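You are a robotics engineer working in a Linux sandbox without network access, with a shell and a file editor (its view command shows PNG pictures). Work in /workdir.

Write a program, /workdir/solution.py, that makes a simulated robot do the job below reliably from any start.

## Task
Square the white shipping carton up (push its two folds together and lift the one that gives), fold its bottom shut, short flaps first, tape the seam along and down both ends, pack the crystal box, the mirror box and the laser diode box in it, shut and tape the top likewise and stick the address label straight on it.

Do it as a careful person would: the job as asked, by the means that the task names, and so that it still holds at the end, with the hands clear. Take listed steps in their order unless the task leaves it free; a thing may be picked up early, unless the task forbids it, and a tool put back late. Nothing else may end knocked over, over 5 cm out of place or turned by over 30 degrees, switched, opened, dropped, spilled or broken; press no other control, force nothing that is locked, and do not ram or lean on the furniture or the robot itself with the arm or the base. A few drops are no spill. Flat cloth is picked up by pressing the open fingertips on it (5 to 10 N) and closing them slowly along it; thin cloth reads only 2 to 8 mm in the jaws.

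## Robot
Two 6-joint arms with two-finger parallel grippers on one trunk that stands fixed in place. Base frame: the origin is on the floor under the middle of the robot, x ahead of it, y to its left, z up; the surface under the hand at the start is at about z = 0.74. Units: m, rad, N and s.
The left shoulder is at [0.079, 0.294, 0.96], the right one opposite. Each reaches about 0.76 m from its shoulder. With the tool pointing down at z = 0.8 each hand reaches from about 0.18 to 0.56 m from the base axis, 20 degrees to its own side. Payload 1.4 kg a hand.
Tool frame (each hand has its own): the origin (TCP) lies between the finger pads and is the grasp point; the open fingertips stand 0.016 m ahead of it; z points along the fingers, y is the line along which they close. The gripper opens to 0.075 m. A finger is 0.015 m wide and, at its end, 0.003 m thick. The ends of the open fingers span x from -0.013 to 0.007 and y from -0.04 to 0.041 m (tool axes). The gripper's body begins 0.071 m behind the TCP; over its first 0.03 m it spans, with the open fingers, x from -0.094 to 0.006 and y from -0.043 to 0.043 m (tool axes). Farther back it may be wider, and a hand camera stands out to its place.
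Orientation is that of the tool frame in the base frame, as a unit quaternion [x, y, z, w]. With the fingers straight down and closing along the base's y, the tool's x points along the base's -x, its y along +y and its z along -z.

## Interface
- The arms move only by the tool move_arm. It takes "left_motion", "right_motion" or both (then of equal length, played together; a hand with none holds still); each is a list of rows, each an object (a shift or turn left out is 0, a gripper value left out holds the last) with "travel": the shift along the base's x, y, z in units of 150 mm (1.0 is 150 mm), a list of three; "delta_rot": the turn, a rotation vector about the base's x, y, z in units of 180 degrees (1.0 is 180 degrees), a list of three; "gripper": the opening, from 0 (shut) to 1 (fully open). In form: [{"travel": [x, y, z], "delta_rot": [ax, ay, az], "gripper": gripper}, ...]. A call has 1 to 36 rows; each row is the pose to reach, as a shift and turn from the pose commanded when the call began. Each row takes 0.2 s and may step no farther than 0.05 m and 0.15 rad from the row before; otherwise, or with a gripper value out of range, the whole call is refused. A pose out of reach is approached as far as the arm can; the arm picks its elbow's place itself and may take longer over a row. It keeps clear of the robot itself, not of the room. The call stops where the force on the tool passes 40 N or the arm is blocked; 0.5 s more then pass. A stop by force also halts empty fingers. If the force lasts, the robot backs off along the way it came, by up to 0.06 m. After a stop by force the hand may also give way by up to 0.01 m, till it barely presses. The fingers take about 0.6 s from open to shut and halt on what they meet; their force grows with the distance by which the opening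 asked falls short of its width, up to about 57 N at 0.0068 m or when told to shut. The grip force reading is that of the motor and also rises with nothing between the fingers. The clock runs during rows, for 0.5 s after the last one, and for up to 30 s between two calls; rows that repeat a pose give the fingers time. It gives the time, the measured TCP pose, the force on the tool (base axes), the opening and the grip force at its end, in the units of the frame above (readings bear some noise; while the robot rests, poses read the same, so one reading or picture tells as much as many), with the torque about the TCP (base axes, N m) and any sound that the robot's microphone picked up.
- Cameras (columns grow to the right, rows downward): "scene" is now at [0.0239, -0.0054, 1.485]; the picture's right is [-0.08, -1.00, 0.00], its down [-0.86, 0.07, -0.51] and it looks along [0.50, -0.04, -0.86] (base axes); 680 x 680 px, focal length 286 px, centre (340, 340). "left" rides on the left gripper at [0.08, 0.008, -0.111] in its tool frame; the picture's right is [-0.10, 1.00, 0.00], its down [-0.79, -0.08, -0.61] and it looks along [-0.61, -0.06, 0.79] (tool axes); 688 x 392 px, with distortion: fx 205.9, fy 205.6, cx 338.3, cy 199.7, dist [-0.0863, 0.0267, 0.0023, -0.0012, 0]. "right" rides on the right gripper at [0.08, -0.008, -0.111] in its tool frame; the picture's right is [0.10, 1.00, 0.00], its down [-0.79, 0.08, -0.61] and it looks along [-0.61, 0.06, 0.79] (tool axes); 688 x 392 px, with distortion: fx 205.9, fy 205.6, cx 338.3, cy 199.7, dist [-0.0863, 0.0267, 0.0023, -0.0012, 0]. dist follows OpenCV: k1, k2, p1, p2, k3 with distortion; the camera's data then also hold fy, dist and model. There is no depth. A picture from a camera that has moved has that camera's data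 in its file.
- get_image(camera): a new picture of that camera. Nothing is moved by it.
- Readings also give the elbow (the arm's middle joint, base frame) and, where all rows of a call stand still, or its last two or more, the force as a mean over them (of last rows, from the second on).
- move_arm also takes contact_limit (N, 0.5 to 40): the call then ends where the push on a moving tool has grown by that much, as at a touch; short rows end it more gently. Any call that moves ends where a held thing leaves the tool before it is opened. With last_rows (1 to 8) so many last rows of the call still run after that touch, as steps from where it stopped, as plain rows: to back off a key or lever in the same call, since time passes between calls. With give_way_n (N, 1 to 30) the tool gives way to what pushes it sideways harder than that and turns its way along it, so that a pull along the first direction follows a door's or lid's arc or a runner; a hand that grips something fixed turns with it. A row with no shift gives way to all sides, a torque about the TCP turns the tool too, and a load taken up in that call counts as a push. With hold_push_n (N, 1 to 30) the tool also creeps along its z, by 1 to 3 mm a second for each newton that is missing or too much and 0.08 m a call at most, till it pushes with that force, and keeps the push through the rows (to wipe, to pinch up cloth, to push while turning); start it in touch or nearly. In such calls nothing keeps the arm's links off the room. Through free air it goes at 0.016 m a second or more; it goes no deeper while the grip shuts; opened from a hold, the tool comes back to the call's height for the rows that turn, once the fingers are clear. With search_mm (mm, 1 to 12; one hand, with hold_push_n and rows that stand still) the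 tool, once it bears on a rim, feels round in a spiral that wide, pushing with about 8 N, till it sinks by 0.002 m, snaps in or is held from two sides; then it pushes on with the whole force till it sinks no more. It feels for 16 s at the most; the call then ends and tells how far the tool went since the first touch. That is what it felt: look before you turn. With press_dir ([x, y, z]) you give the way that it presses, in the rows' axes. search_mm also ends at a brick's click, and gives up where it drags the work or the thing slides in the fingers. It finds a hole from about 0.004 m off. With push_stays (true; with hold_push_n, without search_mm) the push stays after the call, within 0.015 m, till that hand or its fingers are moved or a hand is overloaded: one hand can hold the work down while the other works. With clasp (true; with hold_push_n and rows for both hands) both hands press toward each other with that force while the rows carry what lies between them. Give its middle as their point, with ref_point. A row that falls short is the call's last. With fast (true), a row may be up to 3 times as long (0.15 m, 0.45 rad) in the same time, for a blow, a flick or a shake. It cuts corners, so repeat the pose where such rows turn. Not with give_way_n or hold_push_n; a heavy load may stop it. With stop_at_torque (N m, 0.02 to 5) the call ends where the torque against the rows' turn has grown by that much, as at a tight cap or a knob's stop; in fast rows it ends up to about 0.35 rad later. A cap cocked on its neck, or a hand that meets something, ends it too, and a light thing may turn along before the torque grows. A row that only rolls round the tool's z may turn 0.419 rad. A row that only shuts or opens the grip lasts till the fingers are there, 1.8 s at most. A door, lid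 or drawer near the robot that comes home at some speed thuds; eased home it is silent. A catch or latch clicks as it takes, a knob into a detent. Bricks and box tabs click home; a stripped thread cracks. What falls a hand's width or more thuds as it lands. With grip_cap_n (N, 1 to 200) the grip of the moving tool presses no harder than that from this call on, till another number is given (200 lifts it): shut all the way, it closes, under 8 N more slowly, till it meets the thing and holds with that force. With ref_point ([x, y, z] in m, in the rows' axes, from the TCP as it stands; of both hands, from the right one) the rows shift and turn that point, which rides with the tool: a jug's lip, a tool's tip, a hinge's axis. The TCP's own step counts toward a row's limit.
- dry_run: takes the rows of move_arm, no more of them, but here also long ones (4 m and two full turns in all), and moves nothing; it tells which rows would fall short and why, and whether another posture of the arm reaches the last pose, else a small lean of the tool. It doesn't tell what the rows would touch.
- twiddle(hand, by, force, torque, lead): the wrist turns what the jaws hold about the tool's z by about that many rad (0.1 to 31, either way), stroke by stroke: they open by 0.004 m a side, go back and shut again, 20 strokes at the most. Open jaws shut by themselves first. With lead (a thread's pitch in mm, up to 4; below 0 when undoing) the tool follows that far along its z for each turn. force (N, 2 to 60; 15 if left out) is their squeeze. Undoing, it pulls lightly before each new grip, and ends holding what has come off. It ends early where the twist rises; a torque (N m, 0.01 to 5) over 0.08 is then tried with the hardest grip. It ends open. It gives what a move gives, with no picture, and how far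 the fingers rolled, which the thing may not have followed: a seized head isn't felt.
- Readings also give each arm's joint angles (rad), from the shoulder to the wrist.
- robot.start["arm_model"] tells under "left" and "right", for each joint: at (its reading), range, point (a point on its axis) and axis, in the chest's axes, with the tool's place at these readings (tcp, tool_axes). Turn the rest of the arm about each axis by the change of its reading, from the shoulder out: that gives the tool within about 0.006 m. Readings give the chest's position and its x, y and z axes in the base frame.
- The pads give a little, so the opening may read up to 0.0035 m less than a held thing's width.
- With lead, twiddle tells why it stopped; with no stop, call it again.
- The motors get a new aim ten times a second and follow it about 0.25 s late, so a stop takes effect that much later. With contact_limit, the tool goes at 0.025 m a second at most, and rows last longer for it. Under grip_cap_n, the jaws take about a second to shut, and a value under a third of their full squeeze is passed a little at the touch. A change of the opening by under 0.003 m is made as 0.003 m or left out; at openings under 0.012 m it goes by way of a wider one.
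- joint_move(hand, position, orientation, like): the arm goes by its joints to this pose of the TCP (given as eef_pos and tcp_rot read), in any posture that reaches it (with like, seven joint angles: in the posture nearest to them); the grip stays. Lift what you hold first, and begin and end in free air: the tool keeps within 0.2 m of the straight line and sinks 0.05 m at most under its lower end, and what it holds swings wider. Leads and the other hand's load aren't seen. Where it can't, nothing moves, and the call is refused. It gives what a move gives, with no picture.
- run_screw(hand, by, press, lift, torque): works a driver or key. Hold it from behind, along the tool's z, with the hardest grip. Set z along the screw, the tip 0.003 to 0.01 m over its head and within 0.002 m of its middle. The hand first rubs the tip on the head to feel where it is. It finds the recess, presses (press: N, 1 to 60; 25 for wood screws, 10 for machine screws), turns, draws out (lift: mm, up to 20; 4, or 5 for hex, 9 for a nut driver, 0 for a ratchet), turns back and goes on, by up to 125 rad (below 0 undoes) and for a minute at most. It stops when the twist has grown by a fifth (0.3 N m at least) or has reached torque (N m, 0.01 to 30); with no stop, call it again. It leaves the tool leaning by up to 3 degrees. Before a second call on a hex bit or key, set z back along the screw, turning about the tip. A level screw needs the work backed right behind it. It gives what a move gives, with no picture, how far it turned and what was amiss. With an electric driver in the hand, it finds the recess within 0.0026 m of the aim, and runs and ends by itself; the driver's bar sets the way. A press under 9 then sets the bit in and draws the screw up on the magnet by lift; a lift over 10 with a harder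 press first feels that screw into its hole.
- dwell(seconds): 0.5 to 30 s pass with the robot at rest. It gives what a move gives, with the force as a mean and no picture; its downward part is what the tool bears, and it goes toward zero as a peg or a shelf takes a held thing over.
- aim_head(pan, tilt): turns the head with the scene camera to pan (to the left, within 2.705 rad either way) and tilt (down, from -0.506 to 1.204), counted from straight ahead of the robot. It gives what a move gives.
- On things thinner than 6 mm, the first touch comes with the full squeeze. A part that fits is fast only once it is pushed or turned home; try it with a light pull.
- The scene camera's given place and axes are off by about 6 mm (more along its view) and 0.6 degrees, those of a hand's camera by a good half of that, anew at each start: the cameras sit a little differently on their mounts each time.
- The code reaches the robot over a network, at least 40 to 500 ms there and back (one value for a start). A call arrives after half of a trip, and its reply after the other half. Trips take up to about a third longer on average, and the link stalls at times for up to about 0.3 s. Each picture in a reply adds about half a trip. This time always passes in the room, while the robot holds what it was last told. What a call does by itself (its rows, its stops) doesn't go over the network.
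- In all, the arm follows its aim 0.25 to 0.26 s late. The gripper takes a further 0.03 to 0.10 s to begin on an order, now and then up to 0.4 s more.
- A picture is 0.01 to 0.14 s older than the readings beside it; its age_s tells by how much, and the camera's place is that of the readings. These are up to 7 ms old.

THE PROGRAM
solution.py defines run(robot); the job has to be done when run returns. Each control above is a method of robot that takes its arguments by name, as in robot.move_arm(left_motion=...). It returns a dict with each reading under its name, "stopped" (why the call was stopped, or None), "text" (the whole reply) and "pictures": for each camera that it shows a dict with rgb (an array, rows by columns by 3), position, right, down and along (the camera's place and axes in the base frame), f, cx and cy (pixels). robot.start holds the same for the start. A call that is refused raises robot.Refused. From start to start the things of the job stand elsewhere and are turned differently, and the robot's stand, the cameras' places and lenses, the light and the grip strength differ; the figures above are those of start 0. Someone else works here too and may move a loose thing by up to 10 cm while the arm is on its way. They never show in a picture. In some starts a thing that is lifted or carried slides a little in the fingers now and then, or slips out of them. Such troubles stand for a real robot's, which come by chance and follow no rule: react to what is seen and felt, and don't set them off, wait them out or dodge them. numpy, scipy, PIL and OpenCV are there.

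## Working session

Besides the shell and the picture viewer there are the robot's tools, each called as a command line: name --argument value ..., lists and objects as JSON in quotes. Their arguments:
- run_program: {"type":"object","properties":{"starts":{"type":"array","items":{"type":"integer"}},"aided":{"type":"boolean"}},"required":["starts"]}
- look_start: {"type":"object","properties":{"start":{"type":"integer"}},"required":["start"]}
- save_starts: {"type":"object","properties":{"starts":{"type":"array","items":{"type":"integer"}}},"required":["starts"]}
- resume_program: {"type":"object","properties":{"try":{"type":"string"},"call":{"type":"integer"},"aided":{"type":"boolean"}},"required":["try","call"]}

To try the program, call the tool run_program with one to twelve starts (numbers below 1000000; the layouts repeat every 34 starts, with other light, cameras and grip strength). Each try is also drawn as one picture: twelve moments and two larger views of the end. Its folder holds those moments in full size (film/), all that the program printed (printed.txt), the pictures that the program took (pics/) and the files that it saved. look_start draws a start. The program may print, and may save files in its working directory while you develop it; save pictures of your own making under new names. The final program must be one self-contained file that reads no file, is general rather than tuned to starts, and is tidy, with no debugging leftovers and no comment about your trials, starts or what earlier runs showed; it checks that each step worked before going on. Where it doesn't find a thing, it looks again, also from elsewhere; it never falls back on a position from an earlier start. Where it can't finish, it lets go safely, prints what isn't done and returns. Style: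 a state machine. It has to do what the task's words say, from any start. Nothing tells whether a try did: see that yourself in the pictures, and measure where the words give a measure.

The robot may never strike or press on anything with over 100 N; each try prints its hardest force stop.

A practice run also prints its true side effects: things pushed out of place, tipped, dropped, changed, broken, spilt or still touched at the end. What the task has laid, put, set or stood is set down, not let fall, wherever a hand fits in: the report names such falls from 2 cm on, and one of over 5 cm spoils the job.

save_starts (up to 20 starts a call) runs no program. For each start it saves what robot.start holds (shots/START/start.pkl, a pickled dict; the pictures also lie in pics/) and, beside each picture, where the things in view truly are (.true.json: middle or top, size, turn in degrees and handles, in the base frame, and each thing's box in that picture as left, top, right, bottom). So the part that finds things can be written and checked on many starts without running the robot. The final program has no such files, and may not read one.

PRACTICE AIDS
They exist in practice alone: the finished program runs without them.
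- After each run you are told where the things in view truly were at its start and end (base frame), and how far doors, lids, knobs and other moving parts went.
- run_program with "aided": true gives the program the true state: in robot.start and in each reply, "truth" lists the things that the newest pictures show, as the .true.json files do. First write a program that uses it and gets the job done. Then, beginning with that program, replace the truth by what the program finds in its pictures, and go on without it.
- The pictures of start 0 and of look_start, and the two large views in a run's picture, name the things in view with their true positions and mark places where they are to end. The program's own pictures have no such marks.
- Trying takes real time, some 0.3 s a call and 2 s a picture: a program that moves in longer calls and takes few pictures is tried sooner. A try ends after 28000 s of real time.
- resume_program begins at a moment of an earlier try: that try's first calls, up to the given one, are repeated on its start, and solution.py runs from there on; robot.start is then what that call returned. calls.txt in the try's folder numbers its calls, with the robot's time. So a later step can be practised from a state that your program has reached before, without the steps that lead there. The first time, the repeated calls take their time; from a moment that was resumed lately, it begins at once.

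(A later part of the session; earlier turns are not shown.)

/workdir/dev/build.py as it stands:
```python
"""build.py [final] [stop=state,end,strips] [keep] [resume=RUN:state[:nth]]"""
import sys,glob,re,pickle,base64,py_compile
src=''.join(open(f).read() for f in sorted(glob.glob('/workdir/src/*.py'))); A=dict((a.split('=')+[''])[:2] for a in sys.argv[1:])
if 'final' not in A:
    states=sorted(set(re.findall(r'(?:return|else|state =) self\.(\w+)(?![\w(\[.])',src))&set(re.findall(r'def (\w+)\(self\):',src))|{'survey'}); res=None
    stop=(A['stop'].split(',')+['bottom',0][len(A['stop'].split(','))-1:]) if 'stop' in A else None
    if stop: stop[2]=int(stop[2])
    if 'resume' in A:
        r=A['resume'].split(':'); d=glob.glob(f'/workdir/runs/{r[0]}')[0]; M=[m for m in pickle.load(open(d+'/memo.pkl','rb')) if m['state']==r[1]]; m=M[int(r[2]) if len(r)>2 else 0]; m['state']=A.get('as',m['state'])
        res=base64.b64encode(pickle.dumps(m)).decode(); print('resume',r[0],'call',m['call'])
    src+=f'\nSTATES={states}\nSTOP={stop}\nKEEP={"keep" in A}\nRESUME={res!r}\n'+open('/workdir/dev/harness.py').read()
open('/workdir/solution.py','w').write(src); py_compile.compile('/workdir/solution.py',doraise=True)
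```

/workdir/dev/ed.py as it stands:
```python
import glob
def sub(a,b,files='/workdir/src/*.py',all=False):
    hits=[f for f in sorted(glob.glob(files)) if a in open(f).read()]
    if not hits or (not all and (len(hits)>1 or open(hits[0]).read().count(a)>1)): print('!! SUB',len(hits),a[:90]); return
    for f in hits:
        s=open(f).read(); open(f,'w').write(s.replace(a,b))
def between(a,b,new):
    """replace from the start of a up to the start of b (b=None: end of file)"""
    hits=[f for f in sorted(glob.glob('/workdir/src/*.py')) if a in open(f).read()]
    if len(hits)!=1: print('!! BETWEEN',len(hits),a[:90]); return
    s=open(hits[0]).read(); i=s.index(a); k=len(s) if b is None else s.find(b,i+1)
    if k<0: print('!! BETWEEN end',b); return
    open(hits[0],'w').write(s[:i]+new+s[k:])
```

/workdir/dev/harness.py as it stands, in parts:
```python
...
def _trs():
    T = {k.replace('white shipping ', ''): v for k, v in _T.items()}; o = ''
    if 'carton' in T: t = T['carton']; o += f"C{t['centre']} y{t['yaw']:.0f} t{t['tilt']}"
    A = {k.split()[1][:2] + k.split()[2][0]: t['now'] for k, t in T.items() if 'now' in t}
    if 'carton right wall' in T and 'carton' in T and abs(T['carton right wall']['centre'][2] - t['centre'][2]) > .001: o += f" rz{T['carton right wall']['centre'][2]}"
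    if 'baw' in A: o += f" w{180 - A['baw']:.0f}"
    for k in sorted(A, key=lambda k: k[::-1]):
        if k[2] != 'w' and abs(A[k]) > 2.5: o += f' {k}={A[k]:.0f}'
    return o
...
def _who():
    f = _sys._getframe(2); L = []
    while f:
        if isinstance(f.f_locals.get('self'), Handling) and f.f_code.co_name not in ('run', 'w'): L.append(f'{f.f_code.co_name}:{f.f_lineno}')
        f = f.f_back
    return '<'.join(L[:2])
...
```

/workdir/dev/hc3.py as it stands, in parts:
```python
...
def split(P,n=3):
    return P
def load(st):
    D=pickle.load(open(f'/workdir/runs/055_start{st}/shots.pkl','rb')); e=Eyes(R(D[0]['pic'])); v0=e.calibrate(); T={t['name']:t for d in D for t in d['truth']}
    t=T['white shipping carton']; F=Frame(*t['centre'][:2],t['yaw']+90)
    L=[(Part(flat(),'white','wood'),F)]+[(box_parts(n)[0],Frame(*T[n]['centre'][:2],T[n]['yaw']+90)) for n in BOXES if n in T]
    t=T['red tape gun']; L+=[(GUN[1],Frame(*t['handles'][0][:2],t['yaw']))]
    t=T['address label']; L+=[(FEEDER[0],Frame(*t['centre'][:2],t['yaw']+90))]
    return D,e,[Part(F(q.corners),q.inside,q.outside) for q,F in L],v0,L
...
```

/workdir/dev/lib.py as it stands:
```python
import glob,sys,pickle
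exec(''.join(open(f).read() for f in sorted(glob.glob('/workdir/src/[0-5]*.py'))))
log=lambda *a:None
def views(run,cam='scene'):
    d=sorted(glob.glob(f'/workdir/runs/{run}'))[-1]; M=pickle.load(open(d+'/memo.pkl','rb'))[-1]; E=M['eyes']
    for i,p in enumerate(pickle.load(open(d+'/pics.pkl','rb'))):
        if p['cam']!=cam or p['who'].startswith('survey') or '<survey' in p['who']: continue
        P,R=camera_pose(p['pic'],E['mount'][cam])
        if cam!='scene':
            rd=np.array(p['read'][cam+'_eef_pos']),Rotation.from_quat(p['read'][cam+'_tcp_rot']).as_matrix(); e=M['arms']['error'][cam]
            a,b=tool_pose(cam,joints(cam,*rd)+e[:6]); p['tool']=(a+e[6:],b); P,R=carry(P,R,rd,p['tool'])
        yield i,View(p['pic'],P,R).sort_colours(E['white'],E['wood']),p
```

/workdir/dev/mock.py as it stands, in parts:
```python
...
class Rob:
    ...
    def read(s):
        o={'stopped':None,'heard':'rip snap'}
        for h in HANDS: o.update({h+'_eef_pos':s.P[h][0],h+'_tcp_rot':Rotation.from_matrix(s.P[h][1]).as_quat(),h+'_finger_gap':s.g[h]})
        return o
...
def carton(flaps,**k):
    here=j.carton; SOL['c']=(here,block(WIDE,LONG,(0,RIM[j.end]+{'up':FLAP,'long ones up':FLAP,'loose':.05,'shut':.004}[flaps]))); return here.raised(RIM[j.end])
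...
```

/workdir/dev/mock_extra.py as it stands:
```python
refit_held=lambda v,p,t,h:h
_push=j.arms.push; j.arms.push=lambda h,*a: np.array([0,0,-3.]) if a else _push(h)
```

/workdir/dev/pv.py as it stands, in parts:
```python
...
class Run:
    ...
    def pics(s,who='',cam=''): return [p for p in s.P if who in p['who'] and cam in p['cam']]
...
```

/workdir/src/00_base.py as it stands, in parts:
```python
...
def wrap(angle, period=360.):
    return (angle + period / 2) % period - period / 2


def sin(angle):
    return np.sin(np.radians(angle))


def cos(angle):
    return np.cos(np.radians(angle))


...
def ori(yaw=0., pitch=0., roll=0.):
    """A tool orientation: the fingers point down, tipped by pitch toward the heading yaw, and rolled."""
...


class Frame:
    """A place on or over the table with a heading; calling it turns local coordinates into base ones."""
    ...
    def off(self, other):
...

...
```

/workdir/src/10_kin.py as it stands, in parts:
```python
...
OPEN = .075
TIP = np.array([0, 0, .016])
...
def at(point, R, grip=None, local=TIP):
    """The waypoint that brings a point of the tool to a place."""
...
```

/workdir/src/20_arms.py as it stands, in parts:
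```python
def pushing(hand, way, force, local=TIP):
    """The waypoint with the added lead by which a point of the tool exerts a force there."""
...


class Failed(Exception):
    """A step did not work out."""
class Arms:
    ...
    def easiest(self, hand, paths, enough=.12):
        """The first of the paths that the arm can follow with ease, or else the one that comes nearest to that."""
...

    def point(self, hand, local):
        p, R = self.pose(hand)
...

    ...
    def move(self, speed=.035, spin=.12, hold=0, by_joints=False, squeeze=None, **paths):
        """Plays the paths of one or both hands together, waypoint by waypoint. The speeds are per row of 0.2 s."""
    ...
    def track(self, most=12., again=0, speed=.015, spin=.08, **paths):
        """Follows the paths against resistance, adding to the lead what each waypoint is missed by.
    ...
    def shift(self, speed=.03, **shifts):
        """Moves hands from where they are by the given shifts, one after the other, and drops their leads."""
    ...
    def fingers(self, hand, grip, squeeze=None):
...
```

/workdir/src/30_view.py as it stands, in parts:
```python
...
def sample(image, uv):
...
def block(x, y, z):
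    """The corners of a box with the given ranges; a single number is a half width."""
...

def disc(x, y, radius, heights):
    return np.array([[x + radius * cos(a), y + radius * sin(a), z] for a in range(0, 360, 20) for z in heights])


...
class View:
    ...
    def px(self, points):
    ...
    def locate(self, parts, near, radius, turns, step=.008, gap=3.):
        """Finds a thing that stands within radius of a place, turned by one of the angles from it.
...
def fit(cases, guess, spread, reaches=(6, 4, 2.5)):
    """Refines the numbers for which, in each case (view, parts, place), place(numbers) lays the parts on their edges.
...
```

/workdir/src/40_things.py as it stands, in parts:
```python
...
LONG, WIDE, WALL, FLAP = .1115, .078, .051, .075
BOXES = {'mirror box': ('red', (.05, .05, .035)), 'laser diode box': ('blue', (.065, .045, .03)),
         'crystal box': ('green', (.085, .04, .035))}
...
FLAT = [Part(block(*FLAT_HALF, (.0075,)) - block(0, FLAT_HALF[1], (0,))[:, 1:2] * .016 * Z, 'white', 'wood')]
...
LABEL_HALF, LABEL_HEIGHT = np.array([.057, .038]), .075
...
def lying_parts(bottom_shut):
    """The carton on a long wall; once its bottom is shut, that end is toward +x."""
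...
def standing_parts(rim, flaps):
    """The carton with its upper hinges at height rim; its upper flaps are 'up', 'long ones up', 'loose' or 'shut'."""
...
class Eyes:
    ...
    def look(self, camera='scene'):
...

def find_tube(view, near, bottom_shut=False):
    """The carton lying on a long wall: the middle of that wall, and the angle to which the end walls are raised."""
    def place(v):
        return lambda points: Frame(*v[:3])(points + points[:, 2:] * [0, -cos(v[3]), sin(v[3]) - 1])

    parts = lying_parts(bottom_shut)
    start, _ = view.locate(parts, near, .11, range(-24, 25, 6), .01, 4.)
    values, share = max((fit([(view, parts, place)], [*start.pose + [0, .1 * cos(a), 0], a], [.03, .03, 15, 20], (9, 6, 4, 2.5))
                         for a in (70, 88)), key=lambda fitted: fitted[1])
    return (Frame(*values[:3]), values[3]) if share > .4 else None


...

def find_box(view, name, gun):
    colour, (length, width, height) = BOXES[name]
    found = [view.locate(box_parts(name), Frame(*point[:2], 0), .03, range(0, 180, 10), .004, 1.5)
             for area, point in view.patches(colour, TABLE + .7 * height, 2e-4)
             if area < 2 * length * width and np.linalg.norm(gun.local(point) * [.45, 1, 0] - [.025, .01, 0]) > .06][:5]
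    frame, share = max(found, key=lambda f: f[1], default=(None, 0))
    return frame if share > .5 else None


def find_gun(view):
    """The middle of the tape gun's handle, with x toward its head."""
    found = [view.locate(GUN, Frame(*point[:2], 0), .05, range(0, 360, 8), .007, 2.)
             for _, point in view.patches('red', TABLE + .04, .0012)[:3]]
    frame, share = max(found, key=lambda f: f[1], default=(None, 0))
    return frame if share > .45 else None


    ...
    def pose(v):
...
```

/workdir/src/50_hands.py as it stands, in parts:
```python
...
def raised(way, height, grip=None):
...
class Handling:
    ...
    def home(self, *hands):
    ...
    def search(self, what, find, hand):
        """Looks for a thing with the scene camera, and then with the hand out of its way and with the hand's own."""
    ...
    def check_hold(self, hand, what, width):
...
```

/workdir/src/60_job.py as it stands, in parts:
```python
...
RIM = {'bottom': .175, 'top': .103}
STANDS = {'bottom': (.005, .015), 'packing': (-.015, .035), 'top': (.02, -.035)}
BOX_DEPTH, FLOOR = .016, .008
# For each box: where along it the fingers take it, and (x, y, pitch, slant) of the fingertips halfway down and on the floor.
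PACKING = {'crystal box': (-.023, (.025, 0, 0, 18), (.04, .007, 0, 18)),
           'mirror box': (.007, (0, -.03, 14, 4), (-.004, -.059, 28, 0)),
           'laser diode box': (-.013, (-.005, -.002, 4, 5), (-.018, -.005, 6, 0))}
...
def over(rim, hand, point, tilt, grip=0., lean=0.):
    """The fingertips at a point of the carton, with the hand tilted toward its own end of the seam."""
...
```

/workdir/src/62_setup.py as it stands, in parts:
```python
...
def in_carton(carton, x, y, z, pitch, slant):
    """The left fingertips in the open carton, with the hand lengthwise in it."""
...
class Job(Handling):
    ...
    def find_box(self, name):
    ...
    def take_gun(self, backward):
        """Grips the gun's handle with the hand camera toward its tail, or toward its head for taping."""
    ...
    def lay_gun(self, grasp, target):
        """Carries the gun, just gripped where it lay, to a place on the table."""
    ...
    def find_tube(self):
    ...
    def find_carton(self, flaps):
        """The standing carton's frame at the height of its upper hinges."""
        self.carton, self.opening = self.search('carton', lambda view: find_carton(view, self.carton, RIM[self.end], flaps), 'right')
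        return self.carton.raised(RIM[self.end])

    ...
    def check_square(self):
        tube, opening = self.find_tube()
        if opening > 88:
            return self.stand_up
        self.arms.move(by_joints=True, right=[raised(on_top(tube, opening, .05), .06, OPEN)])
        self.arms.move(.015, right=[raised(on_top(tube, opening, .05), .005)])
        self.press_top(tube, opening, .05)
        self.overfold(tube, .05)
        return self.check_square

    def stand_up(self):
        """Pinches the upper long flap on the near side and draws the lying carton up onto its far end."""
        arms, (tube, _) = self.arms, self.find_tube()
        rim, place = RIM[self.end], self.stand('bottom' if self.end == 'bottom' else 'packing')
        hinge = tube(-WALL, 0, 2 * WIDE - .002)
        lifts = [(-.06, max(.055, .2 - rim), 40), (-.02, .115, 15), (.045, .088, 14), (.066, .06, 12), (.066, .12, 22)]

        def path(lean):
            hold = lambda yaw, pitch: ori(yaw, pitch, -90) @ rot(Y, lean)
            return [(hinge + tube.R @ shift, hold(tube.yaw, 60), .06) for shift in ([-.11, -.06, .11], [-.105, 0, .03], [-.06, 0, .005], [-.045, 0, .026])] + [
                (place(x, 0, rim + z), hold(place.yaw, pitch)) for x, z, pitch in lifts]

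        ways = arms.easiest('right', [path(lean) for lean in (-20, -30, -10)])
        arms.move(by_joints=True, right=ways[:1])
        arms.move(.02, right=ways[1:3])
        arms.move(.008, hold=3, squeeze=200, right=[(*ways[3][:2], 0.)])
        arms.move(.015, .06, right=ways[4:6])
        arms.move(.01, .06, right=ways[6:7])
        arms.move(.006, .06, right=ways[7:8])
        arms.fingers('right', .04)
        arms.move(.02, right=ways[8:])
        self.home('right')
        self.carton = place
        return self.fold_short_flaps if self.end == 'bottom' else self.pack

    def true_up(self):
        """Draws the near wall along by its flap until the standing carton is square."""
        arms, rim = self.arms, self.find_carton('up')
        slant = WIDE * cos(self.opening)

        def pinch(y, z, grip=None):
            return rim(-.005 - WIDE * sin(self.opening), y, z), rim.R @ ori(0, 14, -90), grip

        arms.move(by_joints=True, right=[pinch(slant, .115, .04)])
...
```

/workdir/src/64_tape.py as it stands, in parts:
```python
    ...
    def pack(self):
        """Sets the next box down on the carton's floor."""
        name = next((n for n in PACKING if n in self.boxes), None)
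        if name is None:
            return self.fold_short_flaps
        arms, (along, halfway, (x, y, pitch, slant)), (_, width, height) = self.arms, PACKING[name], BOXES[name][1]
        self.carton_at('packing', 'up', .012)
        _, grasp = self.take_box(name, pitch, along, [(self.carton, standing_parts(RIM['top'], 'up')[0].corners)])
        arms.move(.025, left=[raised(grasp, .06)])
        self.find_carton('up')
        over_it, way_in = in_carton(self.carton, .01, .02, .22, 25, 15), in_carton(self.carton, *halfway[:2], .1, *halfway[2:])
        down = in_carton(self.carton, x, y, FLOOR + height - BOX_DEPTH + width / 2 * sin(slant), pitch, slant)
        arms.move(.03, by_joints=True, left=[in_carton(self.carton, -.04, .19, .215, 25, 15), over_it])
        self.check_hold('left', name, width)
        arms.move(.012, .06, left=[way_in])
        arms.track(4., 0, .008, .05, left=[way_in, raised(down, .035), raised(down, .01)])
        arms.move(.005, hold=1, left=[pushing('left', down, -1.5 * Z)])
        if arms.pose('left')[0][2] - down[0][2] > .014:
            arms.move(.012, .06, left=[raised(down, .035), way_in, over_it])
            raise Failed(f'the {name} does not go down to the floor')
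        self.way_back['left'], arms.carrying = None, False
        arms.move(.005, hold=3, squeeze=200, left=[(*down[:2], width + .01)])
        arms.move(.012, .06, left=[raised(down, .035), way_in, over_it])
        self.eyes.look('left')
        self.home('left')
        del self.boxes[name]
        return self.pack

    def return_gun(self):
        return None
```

```bash
cd /workdir; cat > dev/post.py <<'EOF'
exec(open('/workdir/dev/lib.py').read())
import time
spot=Frame(.41,-.105,0)
for run in sys.argv[1:]:
  for i,v,p in views(run):
    if not any(k in p['who'] for k in ('find_tube','find_carton','slide_flat','square_up')): continue
    t=p['truth'].get('white shipping carton'); o=f"{run} {i} {p['who'].split('<')[-1][:10]} z{t['centre'][2] if t else ''}"
    t0=time.time(); f,s=v.locate(FLAT,spot,.16,range(-30,31,6),.012,4.); o+=f' flat {s:.2f} {time.time()-t0:.1f}s'
    g=sample(v.rgb,v.px(f(np.array([[x,y,.008] for x in np.linspace(-.11,.11,10) for y in np.linspace(-.17,.17,14)]))))[:,1]; o+=f' even {np.percentile(g,5)/np.percentile(g,90):.2f}'
    print(o)
EOF
python3 dev/post.py '075_start0' '075_start20'
```

```text
075_start0 27 slide_flat z0.742 flat 0.99 0.1s even 0.86
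075_start0 28 slide_flat z0.742 flat 0.99 0.1s even 0.89
075_start0 29 square_up: z0.742 flat 0.99 0.1s even 0.88
075_start0 30 find_tube: z0.742 flat 0.31 0.1s even 0.52
075_start0 31 find_tube: z0.742 flat 0.31 0.1s even 0.52
075_start0 32 find_carto z0.866 flat 0.24 0.1s even 0.27
075_start0 33 find_carto z0.866 flat 0.27 0.1s even 0.28
075_start0 34 find_carto z0.866 flat 0.27 0.1s even 0.28
075_start0 35 find_carto z0.866 flat 0.27 0.1s even 0.34
075_start0 36 find_carto z0.866 flat 0.30 0.1s even 0.25
075_start0 37 find_carto z0.866 flat 0.30 0.1s even 0.14
075_start0 38 find_carto z0.762 flat 0.27 0.1s even 0.48
075_start0 39 find_carto z0.746 flat 0.27 0.1s even 0.52
075_start0 40 find_carto z0.746 flat 0.28 0.1s even 0.22
075_start0 41 find_carto z0.746 flat 0.28 0.1s even 0.45
075_start20 23 slide_flat z0.742 flat 0.98 0.1s even 0.90
075_start20 24 slide_flat z0.742 flat 0.97 0.1s even 0.90
075_start20 25 square_up: z0.742 flat 0.97 0.1s even 0.91
075_start20 26 find_tube: z0.742 flat 0.29 0.1s even 0.50
075_start20 27 find_tube: z0.742 flat 0.29 0.1s even 0.51
075_start20 28 find_carto z0.866 flat 0.25 0.1s even 0.29
075_start20 29 find_carto z0.866 flat 0.27 0.1s even 0.33
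075_start20 30 find_carto z0.866 flat 0.26 0.1s even 0.24
075_start20 31 find_carto z0.866 flat 0.26 0.1s even 0.24
075_start20 32 find_carto z0.866 flat 0.32 0.1s even 0.25
075_start20 33 find_carto z0.866 flat 0.33 0.1s even 0.30
075_start20 34 find_carto z0.866 flat 0.28 0.1s even 0.37
```

```bash
cd /workdir; python3 - <<'EOF'
import sys; sys.path.insert(0,'dev')
from ed import *
between('def find_tube(view', 'def find_box(view', '''def find_tube(view, near, bottom_shut):
    """The carton lying on a long wall: the middle of that wall, and the angle to which the end walls are raised."""
    def place(v):
        return lambda points: Frame(*v[:3])(points + points[:, 2:] * [0, -cos(v[3]), sin(v[3]) - 1])

    parts = lying_parts(bottom_shut)
    start, _ = view.locate(parts, near, .13, range(-36, 37, 6), .01, 4.)
    values, share = max((fit([(view, parts, place)], [*start.pose + [0, .1 * cos(a), 0], a], [.03, .03, 15, 20], (9, 6, 4, 2.5))
                         for a in ((90,) if bottom_shut else (70, 88))), key=lambda fitted: fitted[1])
    top = sample(view.rgb, view.px(place(values)(spread((-.1, .035), .085, 2 * WIDE))))[:, 1]
    even = np.percentile(top, 10) > .82 * np.percentile(top, 90)
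    return (Frame(*values[:3]), values[3]) if share > .3 and even and not is_flat(view, near) else None


def is_flat(view, near):
    return view.locate(FLAT, near, .2, range(-36, 37, 6), .012, 4.)[1] > .55


def find_carton(view, near, rim, flaps, loose):
    """The middle of the standing carton, and the angle between its walls, which may vary as long as it is loose."""
    def place(v):
        return lambda points: Frame(*v[:3])(points + points[:, :1] * [sin(v[3]) - 1, -cos(v[3]), 0] * loose)

    parts = standing_parts(rim, flaps)
    start, _ = view.locate(parts, near, .12, range(-30, 31, 6), .008, 3.)
    values, share = max((fit([(view, parts, place)], [*start.pose, a], [.03, .03, 15, 20], (8, 6, 4, 2.5))
                         for a in ((75, 90) if loose else (90,))), key=lambda fitted: fitted[1])
    return (Frame(*values[:3]), values[3]) if share > .3 else None


''')
sub('def disc(x, y, radius, heights):','''def spread(x, y, z):
    """Points spread evenly through a block."""
    corners = block(x, y, np.ravel(z))
    return corners.min(0) + np.ptp(corners, axis=0) * np.array(list(np.ndindex(6, 6, 6))) / 5


def disc(x, y, radius, heights):''')
sub('''        self.carton, self.opening = self.search('carton', lambda view: find_carton(view, self.carton, RIM[self.end], flaps), 'right')
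''','''        loose = flaps == 'up' and self.end == 'bottom'
        self.carton, self.opening = self.search('carton', lambda view: find_carton(view, self.carton, RIM[self.end], flaps, loose), 'right')
''')
sub('''        self.carton = place
        return self.fold_short_flaps if self.end == 'bottom' else self.pack
''','''        self.carton = place
        return self.check_standing

    def check_standing(self):
        view = self.eyes.look()
        if self.end == 'bottom' and is_flat(view, self.spot):
            return self.slide_flat
        if find_tube(view, self.spot, self.end == 'top'):
            return self.check_square if self.end == 'bottom' else self.stand_up
        return self.fold_short_flaps if self.end == 'bottom' else self.pack
''')
sub('''        tube, opening = self.find_tube()
        if opening > 88:''','''        if is_flat(self.eyes.look(), self.spot):
            return self.slide_flat
        tube, opening = self.find_tube()
        if opening > 88:''')
between("        over_it, way_in = in_carton(", "    def return_gun(self):", '''        over_it, way_in = in_carton(self.carton, 0, .02, .25, 27, 15), in_carton(self.carton, *halfway[:2], .1, *halfway[2:])
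        down = in_carton(self.carton, x, y, FLOOR + height - BOX_DEPTH + width / 2 * sin(slant), pitch, slant)
        beside = in_carton(self.carton, -.04, .22, .245, 27, 15)
        self.way_back['left'].insert(0, beside)
        arms.move(.03, by_joints=True, left=[beside, over_it])
        self.check_hold('left', name, width)
        self.way_back['left'][:0] = [way_in, over_it]
        arms.move(.012, .06, left=[way_in])
        arms.track(3., 0, .008, .05, left=[way_in, raised(down, .04), raised(down, .012)])
        arms.move(.005, hold=1, left=[pushing('left', down, -1.5 * Z)])
        if arms.pose('left')[0][2] - down[0][2] > .045:
            raise Failed(f'the {name} does not go down into the carton')
        self.way_back['left'], arms.carrying = None, False
        arms.move(.005, hold=3, squeeze=200, left=[(down[0] + (arms.pose('left')[0] - down[0]) * Z, down[1], width + .01)])
        arms.move(.012, .06, left=[raised(down, .045), way_in, over_it])
        packed = shows_inside(self.eyes.look('left'), self.carton, name)
        self.home('left')
        if packed:
            del self.boxes[name]
        return self.pack

''')
sub('def find_gun(view):','''def shows_inside(view, carton, name):
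    """Whether a box's colour shows through the opening of the upright carton."""
    return view.share(BOXES[name][0], carton(spread(WIDE - .005, LONG - .005, (.01, .04)))) > .012


def find_gun(view):''')
EOF
ALL=1 python3 dev/mock.py pack top -0.015 0.035 0 2>&1 | tail -12; cat > dev/t.py <<'EOF'
exec(open('/workdir/dev/lib.py').read())
for i,v,p in views('089*','left'):
    if p['who'].startswith('pack'): print(i,[round(v.share(BOXES[n][0], Frame(.4,-.075,0)(spread(WIDE - .005, LONG - .005, (.01, .04)))),3) for n in BOXES])
EOF
python3 dev/t.py
```

```text
Traceback (most recent call last):
  File "/workdir/dev/mock.py", line 74, in <module>
    for st in A[1].split(','): getattr(j,st)()
                               ~~~~~~~~~~~~~^^
  File "<string>", line 1453, in pack
  File "<string>", line 689, in shows_inside
AttributeError: 'NoneType' object has no attribute 'share'
7 [0.0, 0.0, 0.0]
13 [0.024, 0.0, 0.021]
18 [0.024, 0.016, 0.019]
```

```bash
cd /workdir; cat > dev/t.py <<'EOF'
exec(open('/workdir/dev/lib.py').read())
L=[]
for i,v,p in views('089*','left'):
    if p['who'].startswith('pack') and len(L)<2: L.append(v.rgb.astype(np.uint8))
cv2.imwrite('pics/t.png',np.hstack(L)[...,::-1])
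for i,v,p in views('089*'):
    if 'find_carton' in p['who']: print(i,[round(v.share(BOXES[n][0], Frame(.4,-.075,0)(spread(WIDE - .005, LONG - .005, (.01, .04)))),3) for n in BOXES])
EOF
python3 dev/t.py; sed -n 50,100p dev/mock.py; cat dev/mock_extra.py
```

```text
0 [0.0, 0.0, 0.0]
2 [0.0, 0.0, 0.0]
3 [0.0, 0.0, 0.0]
6 [0.0, 0.0, 0.0]
8 [0.0, 0.0, 0.029]
9 [0.0, 0.0, 0.039]
12 [0.0, 0.0, 0.038]
14 [0.0, 0.0, 0.035]
17 [0.0, 0.0, 0.036]
def tube(): SOL['c']=(here,lying_parts(j.end=='top')[0].corners); return here,88.
def carton(flaps,**k):
    here=j.carton; SOL['c']=(here,block(WIDE,LONG,(0,RIM[j.end]+{'up':FLAP,'long ones up':FLAP,'loose':.05,'shut':.004}[flaps]))); return here.raised(RIM[j.end])
j.holds=lambda h:j.way_back[h] is not None; j.arms.miss=lambda *a:0; j.find_tube=tube; j.find_carton=carton; j.check_hold=lambda *a:None
j.search=lambda what,*a:{'flat carton':Frame(*here(0,-FLAT_SHIFT)[:2],here.yaw),'tape gun':j.gun,'address label':j.label}.get(what) or j.boxes[what]
j.eyes.look=lambda *a:None; refine=lambda v,p,f,*a:f
for f in glob.glob('/workdir/dev/mock_extra.py'): exec(open(f).read())
_mv=Arms.move
def mv(s,*a,**k):
    R_.rows=[]; _mv(s,*a,**k); f=sys._getframe(1)
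    while not isinstance(f.f_locals.get('self'),Handling): f=f.f_back
    w=f'{f.f_code.co_name}:{f.f_lineno}'; o={}
    for h in HANDS:
        if h in k:
            pts=[arm_points(h,*P[h],g[h]) for P,g in R_.rows]; m=[s.margin(h,[P[h]]) for P,g in R_.rows[::2]]+[s.margin(h,[s.goal[h]])]
            c=[dist(x,*SOL['c']).min() for x in pts] if SOL else [1]
            Q=np.array([s.angles(h,*P[h]) for P,g in R_.rows]+[s.angles(h,*s.goal[h])]); D=np.r_[(Q-LIMITS[:,0]).min(0),(LIMITS[:,1]-Q).min(0)]; JN[w,h]=min(JN.get((w,h),(9,'')),(D.min(),['sw','li','el','pi','ya','ro'][D.argmin()%6]+'-+'[D.argmin()//6]))
            o[h]=[np.degrees(min(m)),1e3*min(c),1e3*c[-1],1e3*min(x[:,2].min() for x in pts)-740,1e3*min(dist(x,j.label,FEEDER_SHAPE).min() for x in pts)]
    P,g=R_.rows[-1]; a,b=(arm_points(h,*P[h],g[h])[::2] for h in HANDS); hh=np.linalg.norm(a[:,None]-b,axis=2).min()*1e3
    if OUT and OUT[-1][0]==w:
        for h in o: OUT[-1][1][h]=np.minimum(OUT[-1][1].get(h,o[h]),o[h])
        OUT[-1][2]=min(hh,OUT[-1][2])
    else: OUT.append([w,o,hh])
Arms.move=mv
for st in A[1].split(','): getattr(j,st)()
print('margin, carton(min,end), table, feeder')
import os
for w,o,hh in OUT:
  if os.environ.get('ALL') or hh<40 or any(v[0]<12 or min(v[3:])<15 for v in o.values()): print(w,*[h[0]+str([int(min(x,99)) for x in v]).replace(' ','')+(JN[w,h][1] if v[0]<12 else '') for h,v in o.items()],f'hh{hh:.0f}' if hh<40 else '')
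refit_held=lambda v,p,t,h:h
_push=j.arms.push; j.arms.push=lambda h,*a: np.array([0,0,-3.]) if a else _push(h)
```

View /workdir/pics/t.png

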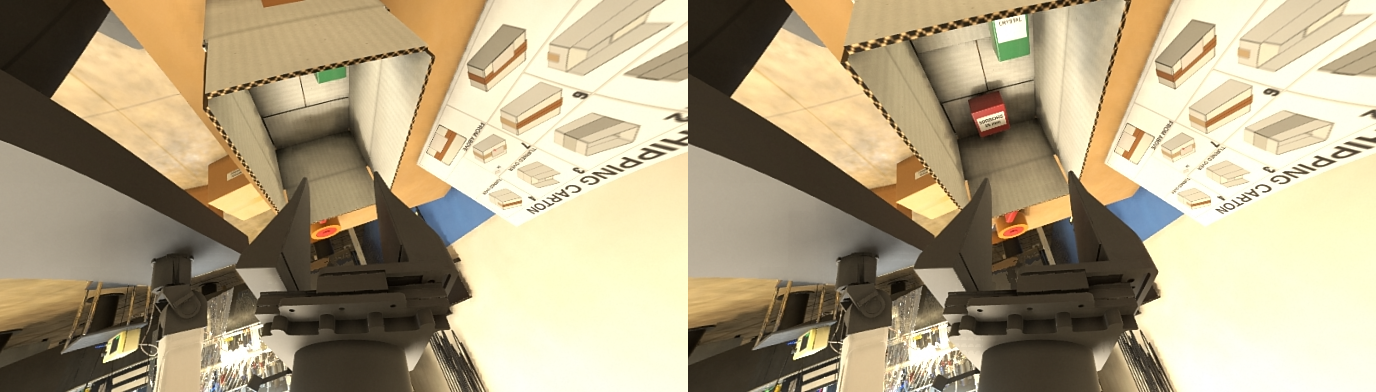

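```bash
cd /workdir; cat dev/e20.py; python3 - <<'EOF'
import cv2,glob,json
a=cv2.imread('start0/pics/000_scene.png'); print(a.shape)
import pickle,numpy as np
P=pickle.load(open('runs/075_start0/pics.pkl','rb'))
L=[np.array(p['pic']['rgb'])[...,::-1] for p in P if p['cam']=='right' and 'true_hand' in p['who'] or p['who'].startswith('survey') and p['cam']=='right']
print(len(L)); cv2.imwrite('pics/t.png',np.hstack([cv2.resize(a[100:330,220:460],None,fx=3,fy=3,interpolation=cv2.INTER_CUBIC)]))
print([t for t in json.load(open(glob.glob('shots/0/pics/*scene.true.json')[0])) if 'label' in t['name']] if glob.glob('shots/0/pics/*scene.true.json') else glob.glob('shots/0/*'))
EOF
```

```text
def run(robot):
    b=Bot(robot); b.verbose=False
    b.move(left=[([.35,.0,1.0],),([.40,.2,.98],ori(-15,50))])
    b.look('left'); t=b.truth['address label']
    c=np.array(t['centre']); a=t['yaw']+90; d=rot(Z,a)[:,0]; R=ori(a,70,90)
    b.move(left=[(c-.1*d+.1*Z,ori(a,55,90),.04),(c-.08*d+.01*Z,R)]); b.look('left')
    b.track(left=[(c-.07*d+.007*Z,R,.04),(c-.05*d+.003*Z,R,.04)],again=1); b.look('left')
    b.go('left',None,None,0,hold=3,grip_cap_n=20); b.look('left'); print(b.gap('left'),b.r.get('heard'))
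    p=b.cmd['left'][0]
    for k in (.02,.05):
        b.go('left',p-k*d+k*.6*Z,ori(a,66,90),v=.008); b.look('left'); print(b.truth['address label'],b.r.get('heard'),b.force('left'))
    b.go('left',p-.05*d+.2*Z); b.look('left'); b.look('scene');  print(b.truth['address label'])
(680, 680, 3)
5Traceback (most recent call last):
  File "<stdin>", line 7, in <module>
TypeError: string indices must be integers, not 'str'
```

View /workdir/pics/t.png

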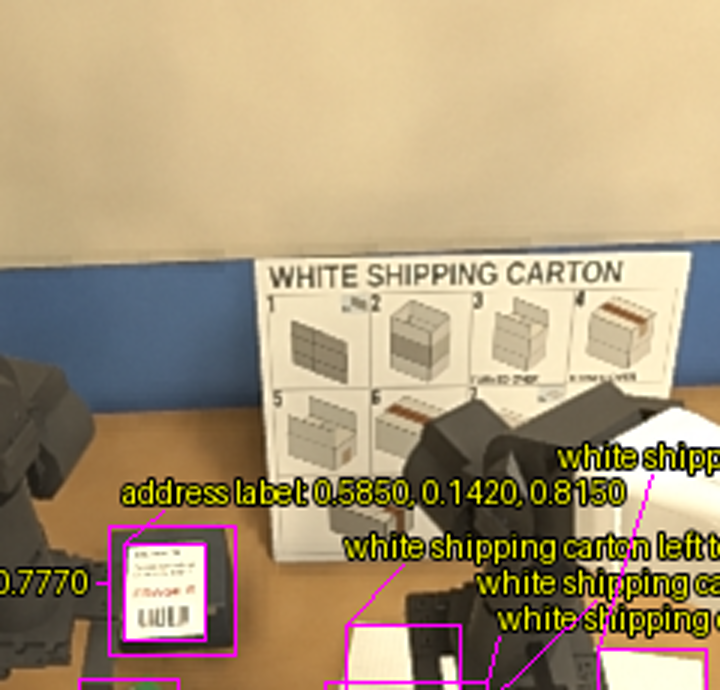

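```bash
cd /workdir; cat > dev/t.py <<'EOF'
exec(open('/workdir/dev/lib.py').read())
V=[v for i,v,p in views('089*','left') if p['who'].startswith('pack')]
S=[v for i,v,p in views('089*')]
a=cv2.resize(S[1].rgb[205:275,300:410].astype(np.uint8),None,fx=6,fy=6,interpolation=cv2.INTER_CUBIC)
b=cv2.resize(np.rot90(V[1].rgb[20:190,410:560],1).astype(np.uint8),None,fx=2.8,fy=2.8,interpolation=cv2.INTER_CUBIC)
cv2.imwrite('pics/t.png',np.hstack([a,b[:420]])[...,::-1])
EOF
python3 dev/t.py
```

```text
(no output)
```

View /workdir/pics/t.png

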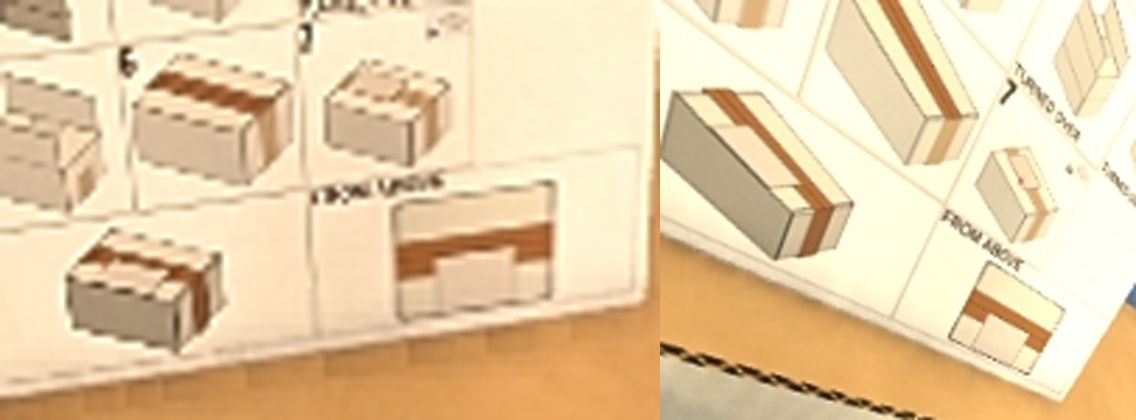

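```bash
cd /workdir; python3 - <<'EOF'
import sys; sys.path.insert(0,'dev')
from ed import *
between('''        arms.move(.012, .06, left=[raised(down, .045), way_in, over_it])''', None, '''        arms.move(.012, .06, left=[raised(down, .045), way_in, over_it])
        return self.check_packing

    def check_packing(self):
        """Looks into the carton; the boxes that don't show there are still to be packed."""
        if self.arms.point('left', TIP)[1] > self.carton.p[1] + LONG:
            self.find_carton('up')
        self.arms.move(.03, by_joints=True, hold=1, left=[in_carton(self.carton, -.01, .06, .245, 30, 15), in_carton(self.carton, -.01, -.03, .225, 36, 15)])
        views = [self.eyes.look('left')]
        self.arms.move(.03, by_joints=True, left=[in_carton(self.carton, -.04, .2, .24, 27, 15)])
        self.home('left')
        views.append(self.eyes.look())
        self.boxes = {name: box for name, box in self.boxes.items() if not any(shows_inside(v, self.carton, name) for v in views)}
        return self.pack if self.boxes else self.fold_short_flaps

    # ------------------------------------------------------------ finishing

    def return_gun(self):
        self.gun = self.search('tape gun', find_gun, 'right')
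        if self.gun.off(self.gun_home) < .02 and abs(wrap(self.gun.yaw - self.gun_home.yaw)) < 7:
            return self.stick_label
        self.lay_gun(self.take_gun(False), self.gun_home)
        return self.return_gun

    def take_label(self):
        """Pinches the label's free end and draws it off the feeder."""
        arms, label = self.arms, self.search('address label', find_label, 'left')
        stations = ((-.1, .09), (-.084, .012), (-.05, .003), (-.07, .015), (-.1, .033), (-.1, .15))
        path = arms.easiest('left', [[(label(x, 0, LABEL_HEIGHT + z), ori(label.yaw, pitch, -90)) for x, z in stations] for pitch in (68, 60, 52)])
        arms.move(by_joints=True, left=[(*path[0], .04)])
        arms.move(.02, left=path[1:2])
        self.eyes.look('left')
        arms.track(4., 1, .01, left=path[1:3])
        arms.fingers('left', 0., 20)
        arms.move(.008, left=path[3:5])
        self.eyes.look('left')
        arms.move(.025, left=path[5:])
        self.eyes.look('left'), self.eyes.look()

    def stick_label(self):
        """Lays the label's hanging end on the top; the right hand holds it there while the left lets go, and both stroke it down."""
        arms, rim = self.arms, self.find_carton('shut')
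        place = Frame(*rim(LABEL_SHIFT, 0)[:2], rim.yaw, rim.p[2] + .004)
        self.take_label()

        def holding(y, z, grip=None):
            return at(place(0, y, z), place.R @ ori(-90, 62, -90), grip)

        def stroke(hand, y, z=0., force=0.):
            return pushing(hand, over(place, hand, (0, y, z), 45, .04), -force * Z)

        arms.move(.025, .09, by_joints=True, left=[holding(.02, .12)])
        self.eyes.look(), self.eyes.look('left')
        arms.move(by_joints=True, right=[(place(0, -.18, .04), place.R @ ori(60, 60), OPEN)])
        for y, z in ((.012, .08), (.012, .06), (.02, .045), (.026, .03), (.03, .015)):
            arms.move(.008, left=[holding(y, z)])
            self.eyes.look('right'), self.eyes.look()
        arms.move(right=[stroke('right', -.045, .03)])
        arms.move(.008, right=[stroke('right', -.045, .004), stroke('right', -.045, 0, 5), stroke('right', -.02, 0, 6)])
        self.eyes.look('right'), self.eyes.look()
        arms.move(.005, hold=2, squeeze=200, left=[holding(.03, .017, .014)])
        arms.move(.006, left=[holding(.065, .02), holding(.09, .04)])
        self.eyes.look('right'), self.eyes.look()
        self.home('left')
        arms.move(.008, right=[stroke('right', y, 0, 6) for y in (.052, -.052)])
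        arms.shift(.02, right=[.03 * Z, place.R @ [0, -.1, .08]])
        self.eyes.look('right')
        self.home()
        self.eyes.look()
        return None
''')
sub('''        name = next((n for n in PACKING if n in self.boxes), None)
        if name is None:
            return self.fold_short_flaps
''','''        name = next(n for n in PACKING if n in self.boxes)
''')
sub("(.01, .04)))) > .012","(.01, .04)))) > .005")
sub("BOX_DEPTH, FLOOR = .016, .008","BOX_DEPTH, FLOOR = .016, .008\nLABEL_SHIFT = .028")
s=open('dev/harness.py').read()
s=s.replace("    for k in sorted(A,","    if 'address label' in T and 'label' in _who(): t = T['address label']; return f\"L{t['centre']} y{t['yaw']} t{t.get('tilt')} \" + o[:22]\n    for k in sorted(A,")
open('dev/harness.py','w').write(s)
EOF
echo "shows_inside=lambda *a:True" >> dev/mock_extra.py
ALL=1 python3 dev/mock.py pack,check_packing,pack,pack top -0.015 0.035 0 2>&1 | grep -v "take\|home"; ALL=1 SET="j.label=Frame(.58,.13,-10)" python3 dev/mock.py stick_label top 0.02 -0.035 0 2>&1 | tail -22
```

```text
Traceback (most recent call last):
  File "/workdir/dev/mock.py", line 74, in <module>
    for st in A[1].split(','): getattr(j,st)()
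                               ~~~~~~~~~~~~~^^
  File "<string>", line 1431, in pack
StopIteration
margin, carton(min,end), table, feeder
take_label:1480 l[18,99,99,99,63] 
take_label:1481 l[17,96,96,59,16] 
take_label:1483 l[17,91,91,50,-17] 
take_label:1484 l[22,91,91,64,-6] 
take_label:1485 l[20,92,99,68,-2] 
take_label:1487 l[25,99,99,99,53] 
stick_label:1502 l[28,99,99,99,99] 
stick_label:1504 r[15,47,47,99,99] 
stick_label:1506 l[37,12,12,99,86] 
stick_label:1508 r[31,26,27,99,99] 
stick_label:1509 r[31,-2,-2,99,99] 
stick_label:1511 l[37,8,8,99,88] hh40
stick_label:1512 l[33,8,31,99,72] 
home:794 l[10,45,99,99,96]pi+ 
stick_label:1515 r[30,-2,-2,99,99] 
stick_label:1516 r[3,12,88,99,99]pi+ 
home:794 l[10,99,99,99,99]pi+ r[3,99,99,99,99]pi+ 
```

```bash
cd /workdir; python3 - <<'EOF'
s=open('dev/mock_extra.py').read().replace("shows_inside=lambda *a:True","shows_inside=lambda v,c,n:n==next(k for k in PACKING if k in j.boxes)")
open('dev/mock_extra.py','w').write(s)
EOF
ALL=1 python3 dev/mock.py pack,check_packing,pack,check_packing,pack top -0.015 0.035 0 2>&1 | grep -v "take\|home"; python3 dev/build.py keep resume=089_start20:fold_short_flaps
```

```text
margin, carton(min,end), table, feeder
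pack:1435 l[12,99,99,38,0] 
pack:1441 l[13,68,68,96,20] 
pack:1444 l[19,-61,-61,99,99] 
pack:1445 l[19,-74,-74,44,99] 
pack:1446 l[25,-74,-74,32,99] 
pack:1450 l[26,-77,-77,24,99] 
pack:1451 l[19,-77,62,35,99] 
check_packing:1458 l[37,36,36,99,99] 
check_packing:1460 l[37,42,99,99,99] 
pack:1435 l[14,99,99,36,76] 
pack:1441 l[22,68,68,86,74] 
pack:1444 l[20,-77,-77,98,99] 
pack:1445 l[20,-77,-77,36,99] 
pack:1446 l[39,-74,-74,24,99] 
pack:1450 l[40,-74,-74,24,99] 
pack:1451 l[20,-65,60,35,99] 
check_packing:1458 l[37,35,35,99,99] 
check_packing:1460 l[37,40,98,99,99] 
pack:1435 l[57,99,99,32,2] 
pack:1441 l[34,68,68,84,9] 
pack:1444 l[13,-76,-76,99,99] 
pack:1445 l[13,-77,-77,33,99] 
pack:1446 l[24,-77,-77,21,99] 
pack:1450 l[25,-70,-70,21,99] 
pack:1451 l[13,-68,61,32,99] 
resume 089_start20 call 377
```

resume_program --try "089_start20" --call 377 --aided true

```text
start 20: the program ran to its end; ended at 1307 s after 267 calls; force stops 0; side effects: none; picture: runs/090_start20/film.png
truly, at the start (base frame, m): white shipping carton middle [0.41, -0.111, 0.742], turned -88.0 degrees; crystal box middle [0.315, 0.209, 0.757], turned 171.0 degrees; white shipping carton inside top [0.365, -0.113, 0.818], turned -88.0 degrees; mirror box middle [0.371, 0.118, 0.757], turned -10.0 degrees; laser diode box middle [0.462, 0.199, 0.755], turned 42.0 degrees; address label middle [0.578, 0.125, 0.815], turned -105.0 degrees; white shipping carton front bottom flap middle [0.321, -0.114, 0.742], turned to 0.0 degrees (shut 90.0, open 0.0); white shipping carton left bottom flap middle [0.324, -0.079, 0.748], turned to 0.0 degrees (shut 90.0, open 0.0); white shipping carton back bottom flap middle [0.326, -0.264, 0.751], turned to 0.0 degrees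 (shut 90.0, open 0.0); white shipping carton left wall middle [0.409, -0.076, 0.748], turned to 2.0 degrees (shut 90.0, open 0.0); white shipping carton back wall middle [0.415, -0.261, 0.751], turned to 178.0 degrees (shut 90.0, open 0.0); white shipping carton left top flap middle [0.493, -0.073, 0.748], turned to 0.0 degrees (shut 90.0, open 0.0); white shipping carton front top flap middle [0.498, -0.108, 0.742], turned to 0.0 degrees (shut 90.0, open 0.0); white shipping carton back top flap middle [0.503, -0.258, 0.751], turned to 0.0 degrees (shut 90.0, open 0.0); label feeder middle [0.604, 0.119, 0.777], turned -105.0 degrees
truly, at the end (base frame, m): white shipping carton middle [0.514, -0.14, 0.792], turned -95.0 degrees; address label middle [0.463, -0.132, 0.845], turned 175.0 degrees; white shipping carton right wall middle [0.427, -0.244, 0.792], turned to 90.2 degrees (shut 90.0, open 0.0); white shipping carton right top flap middle [0.431, -0.206, 0.839], turned to 89.9 degrees (shut 90.0, open 0.0); white shipping carton back top flap middle [0.399, -0.129, 0.843], turned to 90.2 degrees (shut 90.0, open 0.0); red tape gun middle [0.553, -0.504, 0.769], turned -5.0 degrees; white shipping carton back wall middle [0.361, -0.125, 0.792], turned to 89.8 degrees (shut 90.0, open 0.0); white shipping carton left wall middle [0.447, -0.021, 0.792], turned to 90.2 degrees (shut 90.0, open 0.0); white shipping carton left top flap middle [0.444, -0.059, 0.839], turned to 89.9 degrees (shut 90.0, open 0.0)
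truly, parts that move: white shipping carton front bottom flap turns from 90 (shut) to 0 (open) degrees: 0 at the start, 0 to 90.1 on the way, 90 at the end; white shipping carton left bottom flap turns from 90 (shut) to 0 (open) degrees: 0 at the start, 0 to 90 on the way, 89.7 at the end; white shipping carton back bottom flap turns from 90 (shut) to 0 (open) degrees: 0 at the start, 0 to 90.3 on the way, 90 at the end; white shipping carton left wall turns from 90 (shut) to 0 (open) degrees: 2 at the start, 2 to 90.3 on the way, 90.2 at the end; white shipping carton back wall turns from 90 (shut) to 0 (open) degrees: 178 at the start, 89.7 to 178 on the way, 89.8 at the end; white shipping carton left top flap turns from 90 (shut) to 0 (open) degrees: 0 at the start, -0.8 to 99.4 on the way, 89.9 at the end; white shipping carton front top flap turns from 90 (shut) to 0 (open) degrees: 0 at the start, -1.5 to 90.3 on the way, 90.2 at the end; white shipping carton back top flap turns from 90 (shut) to 0 (open) degrees: 0 at the start, -20.9 to 90.3 on the way, 90.2 at the end
Done.
```

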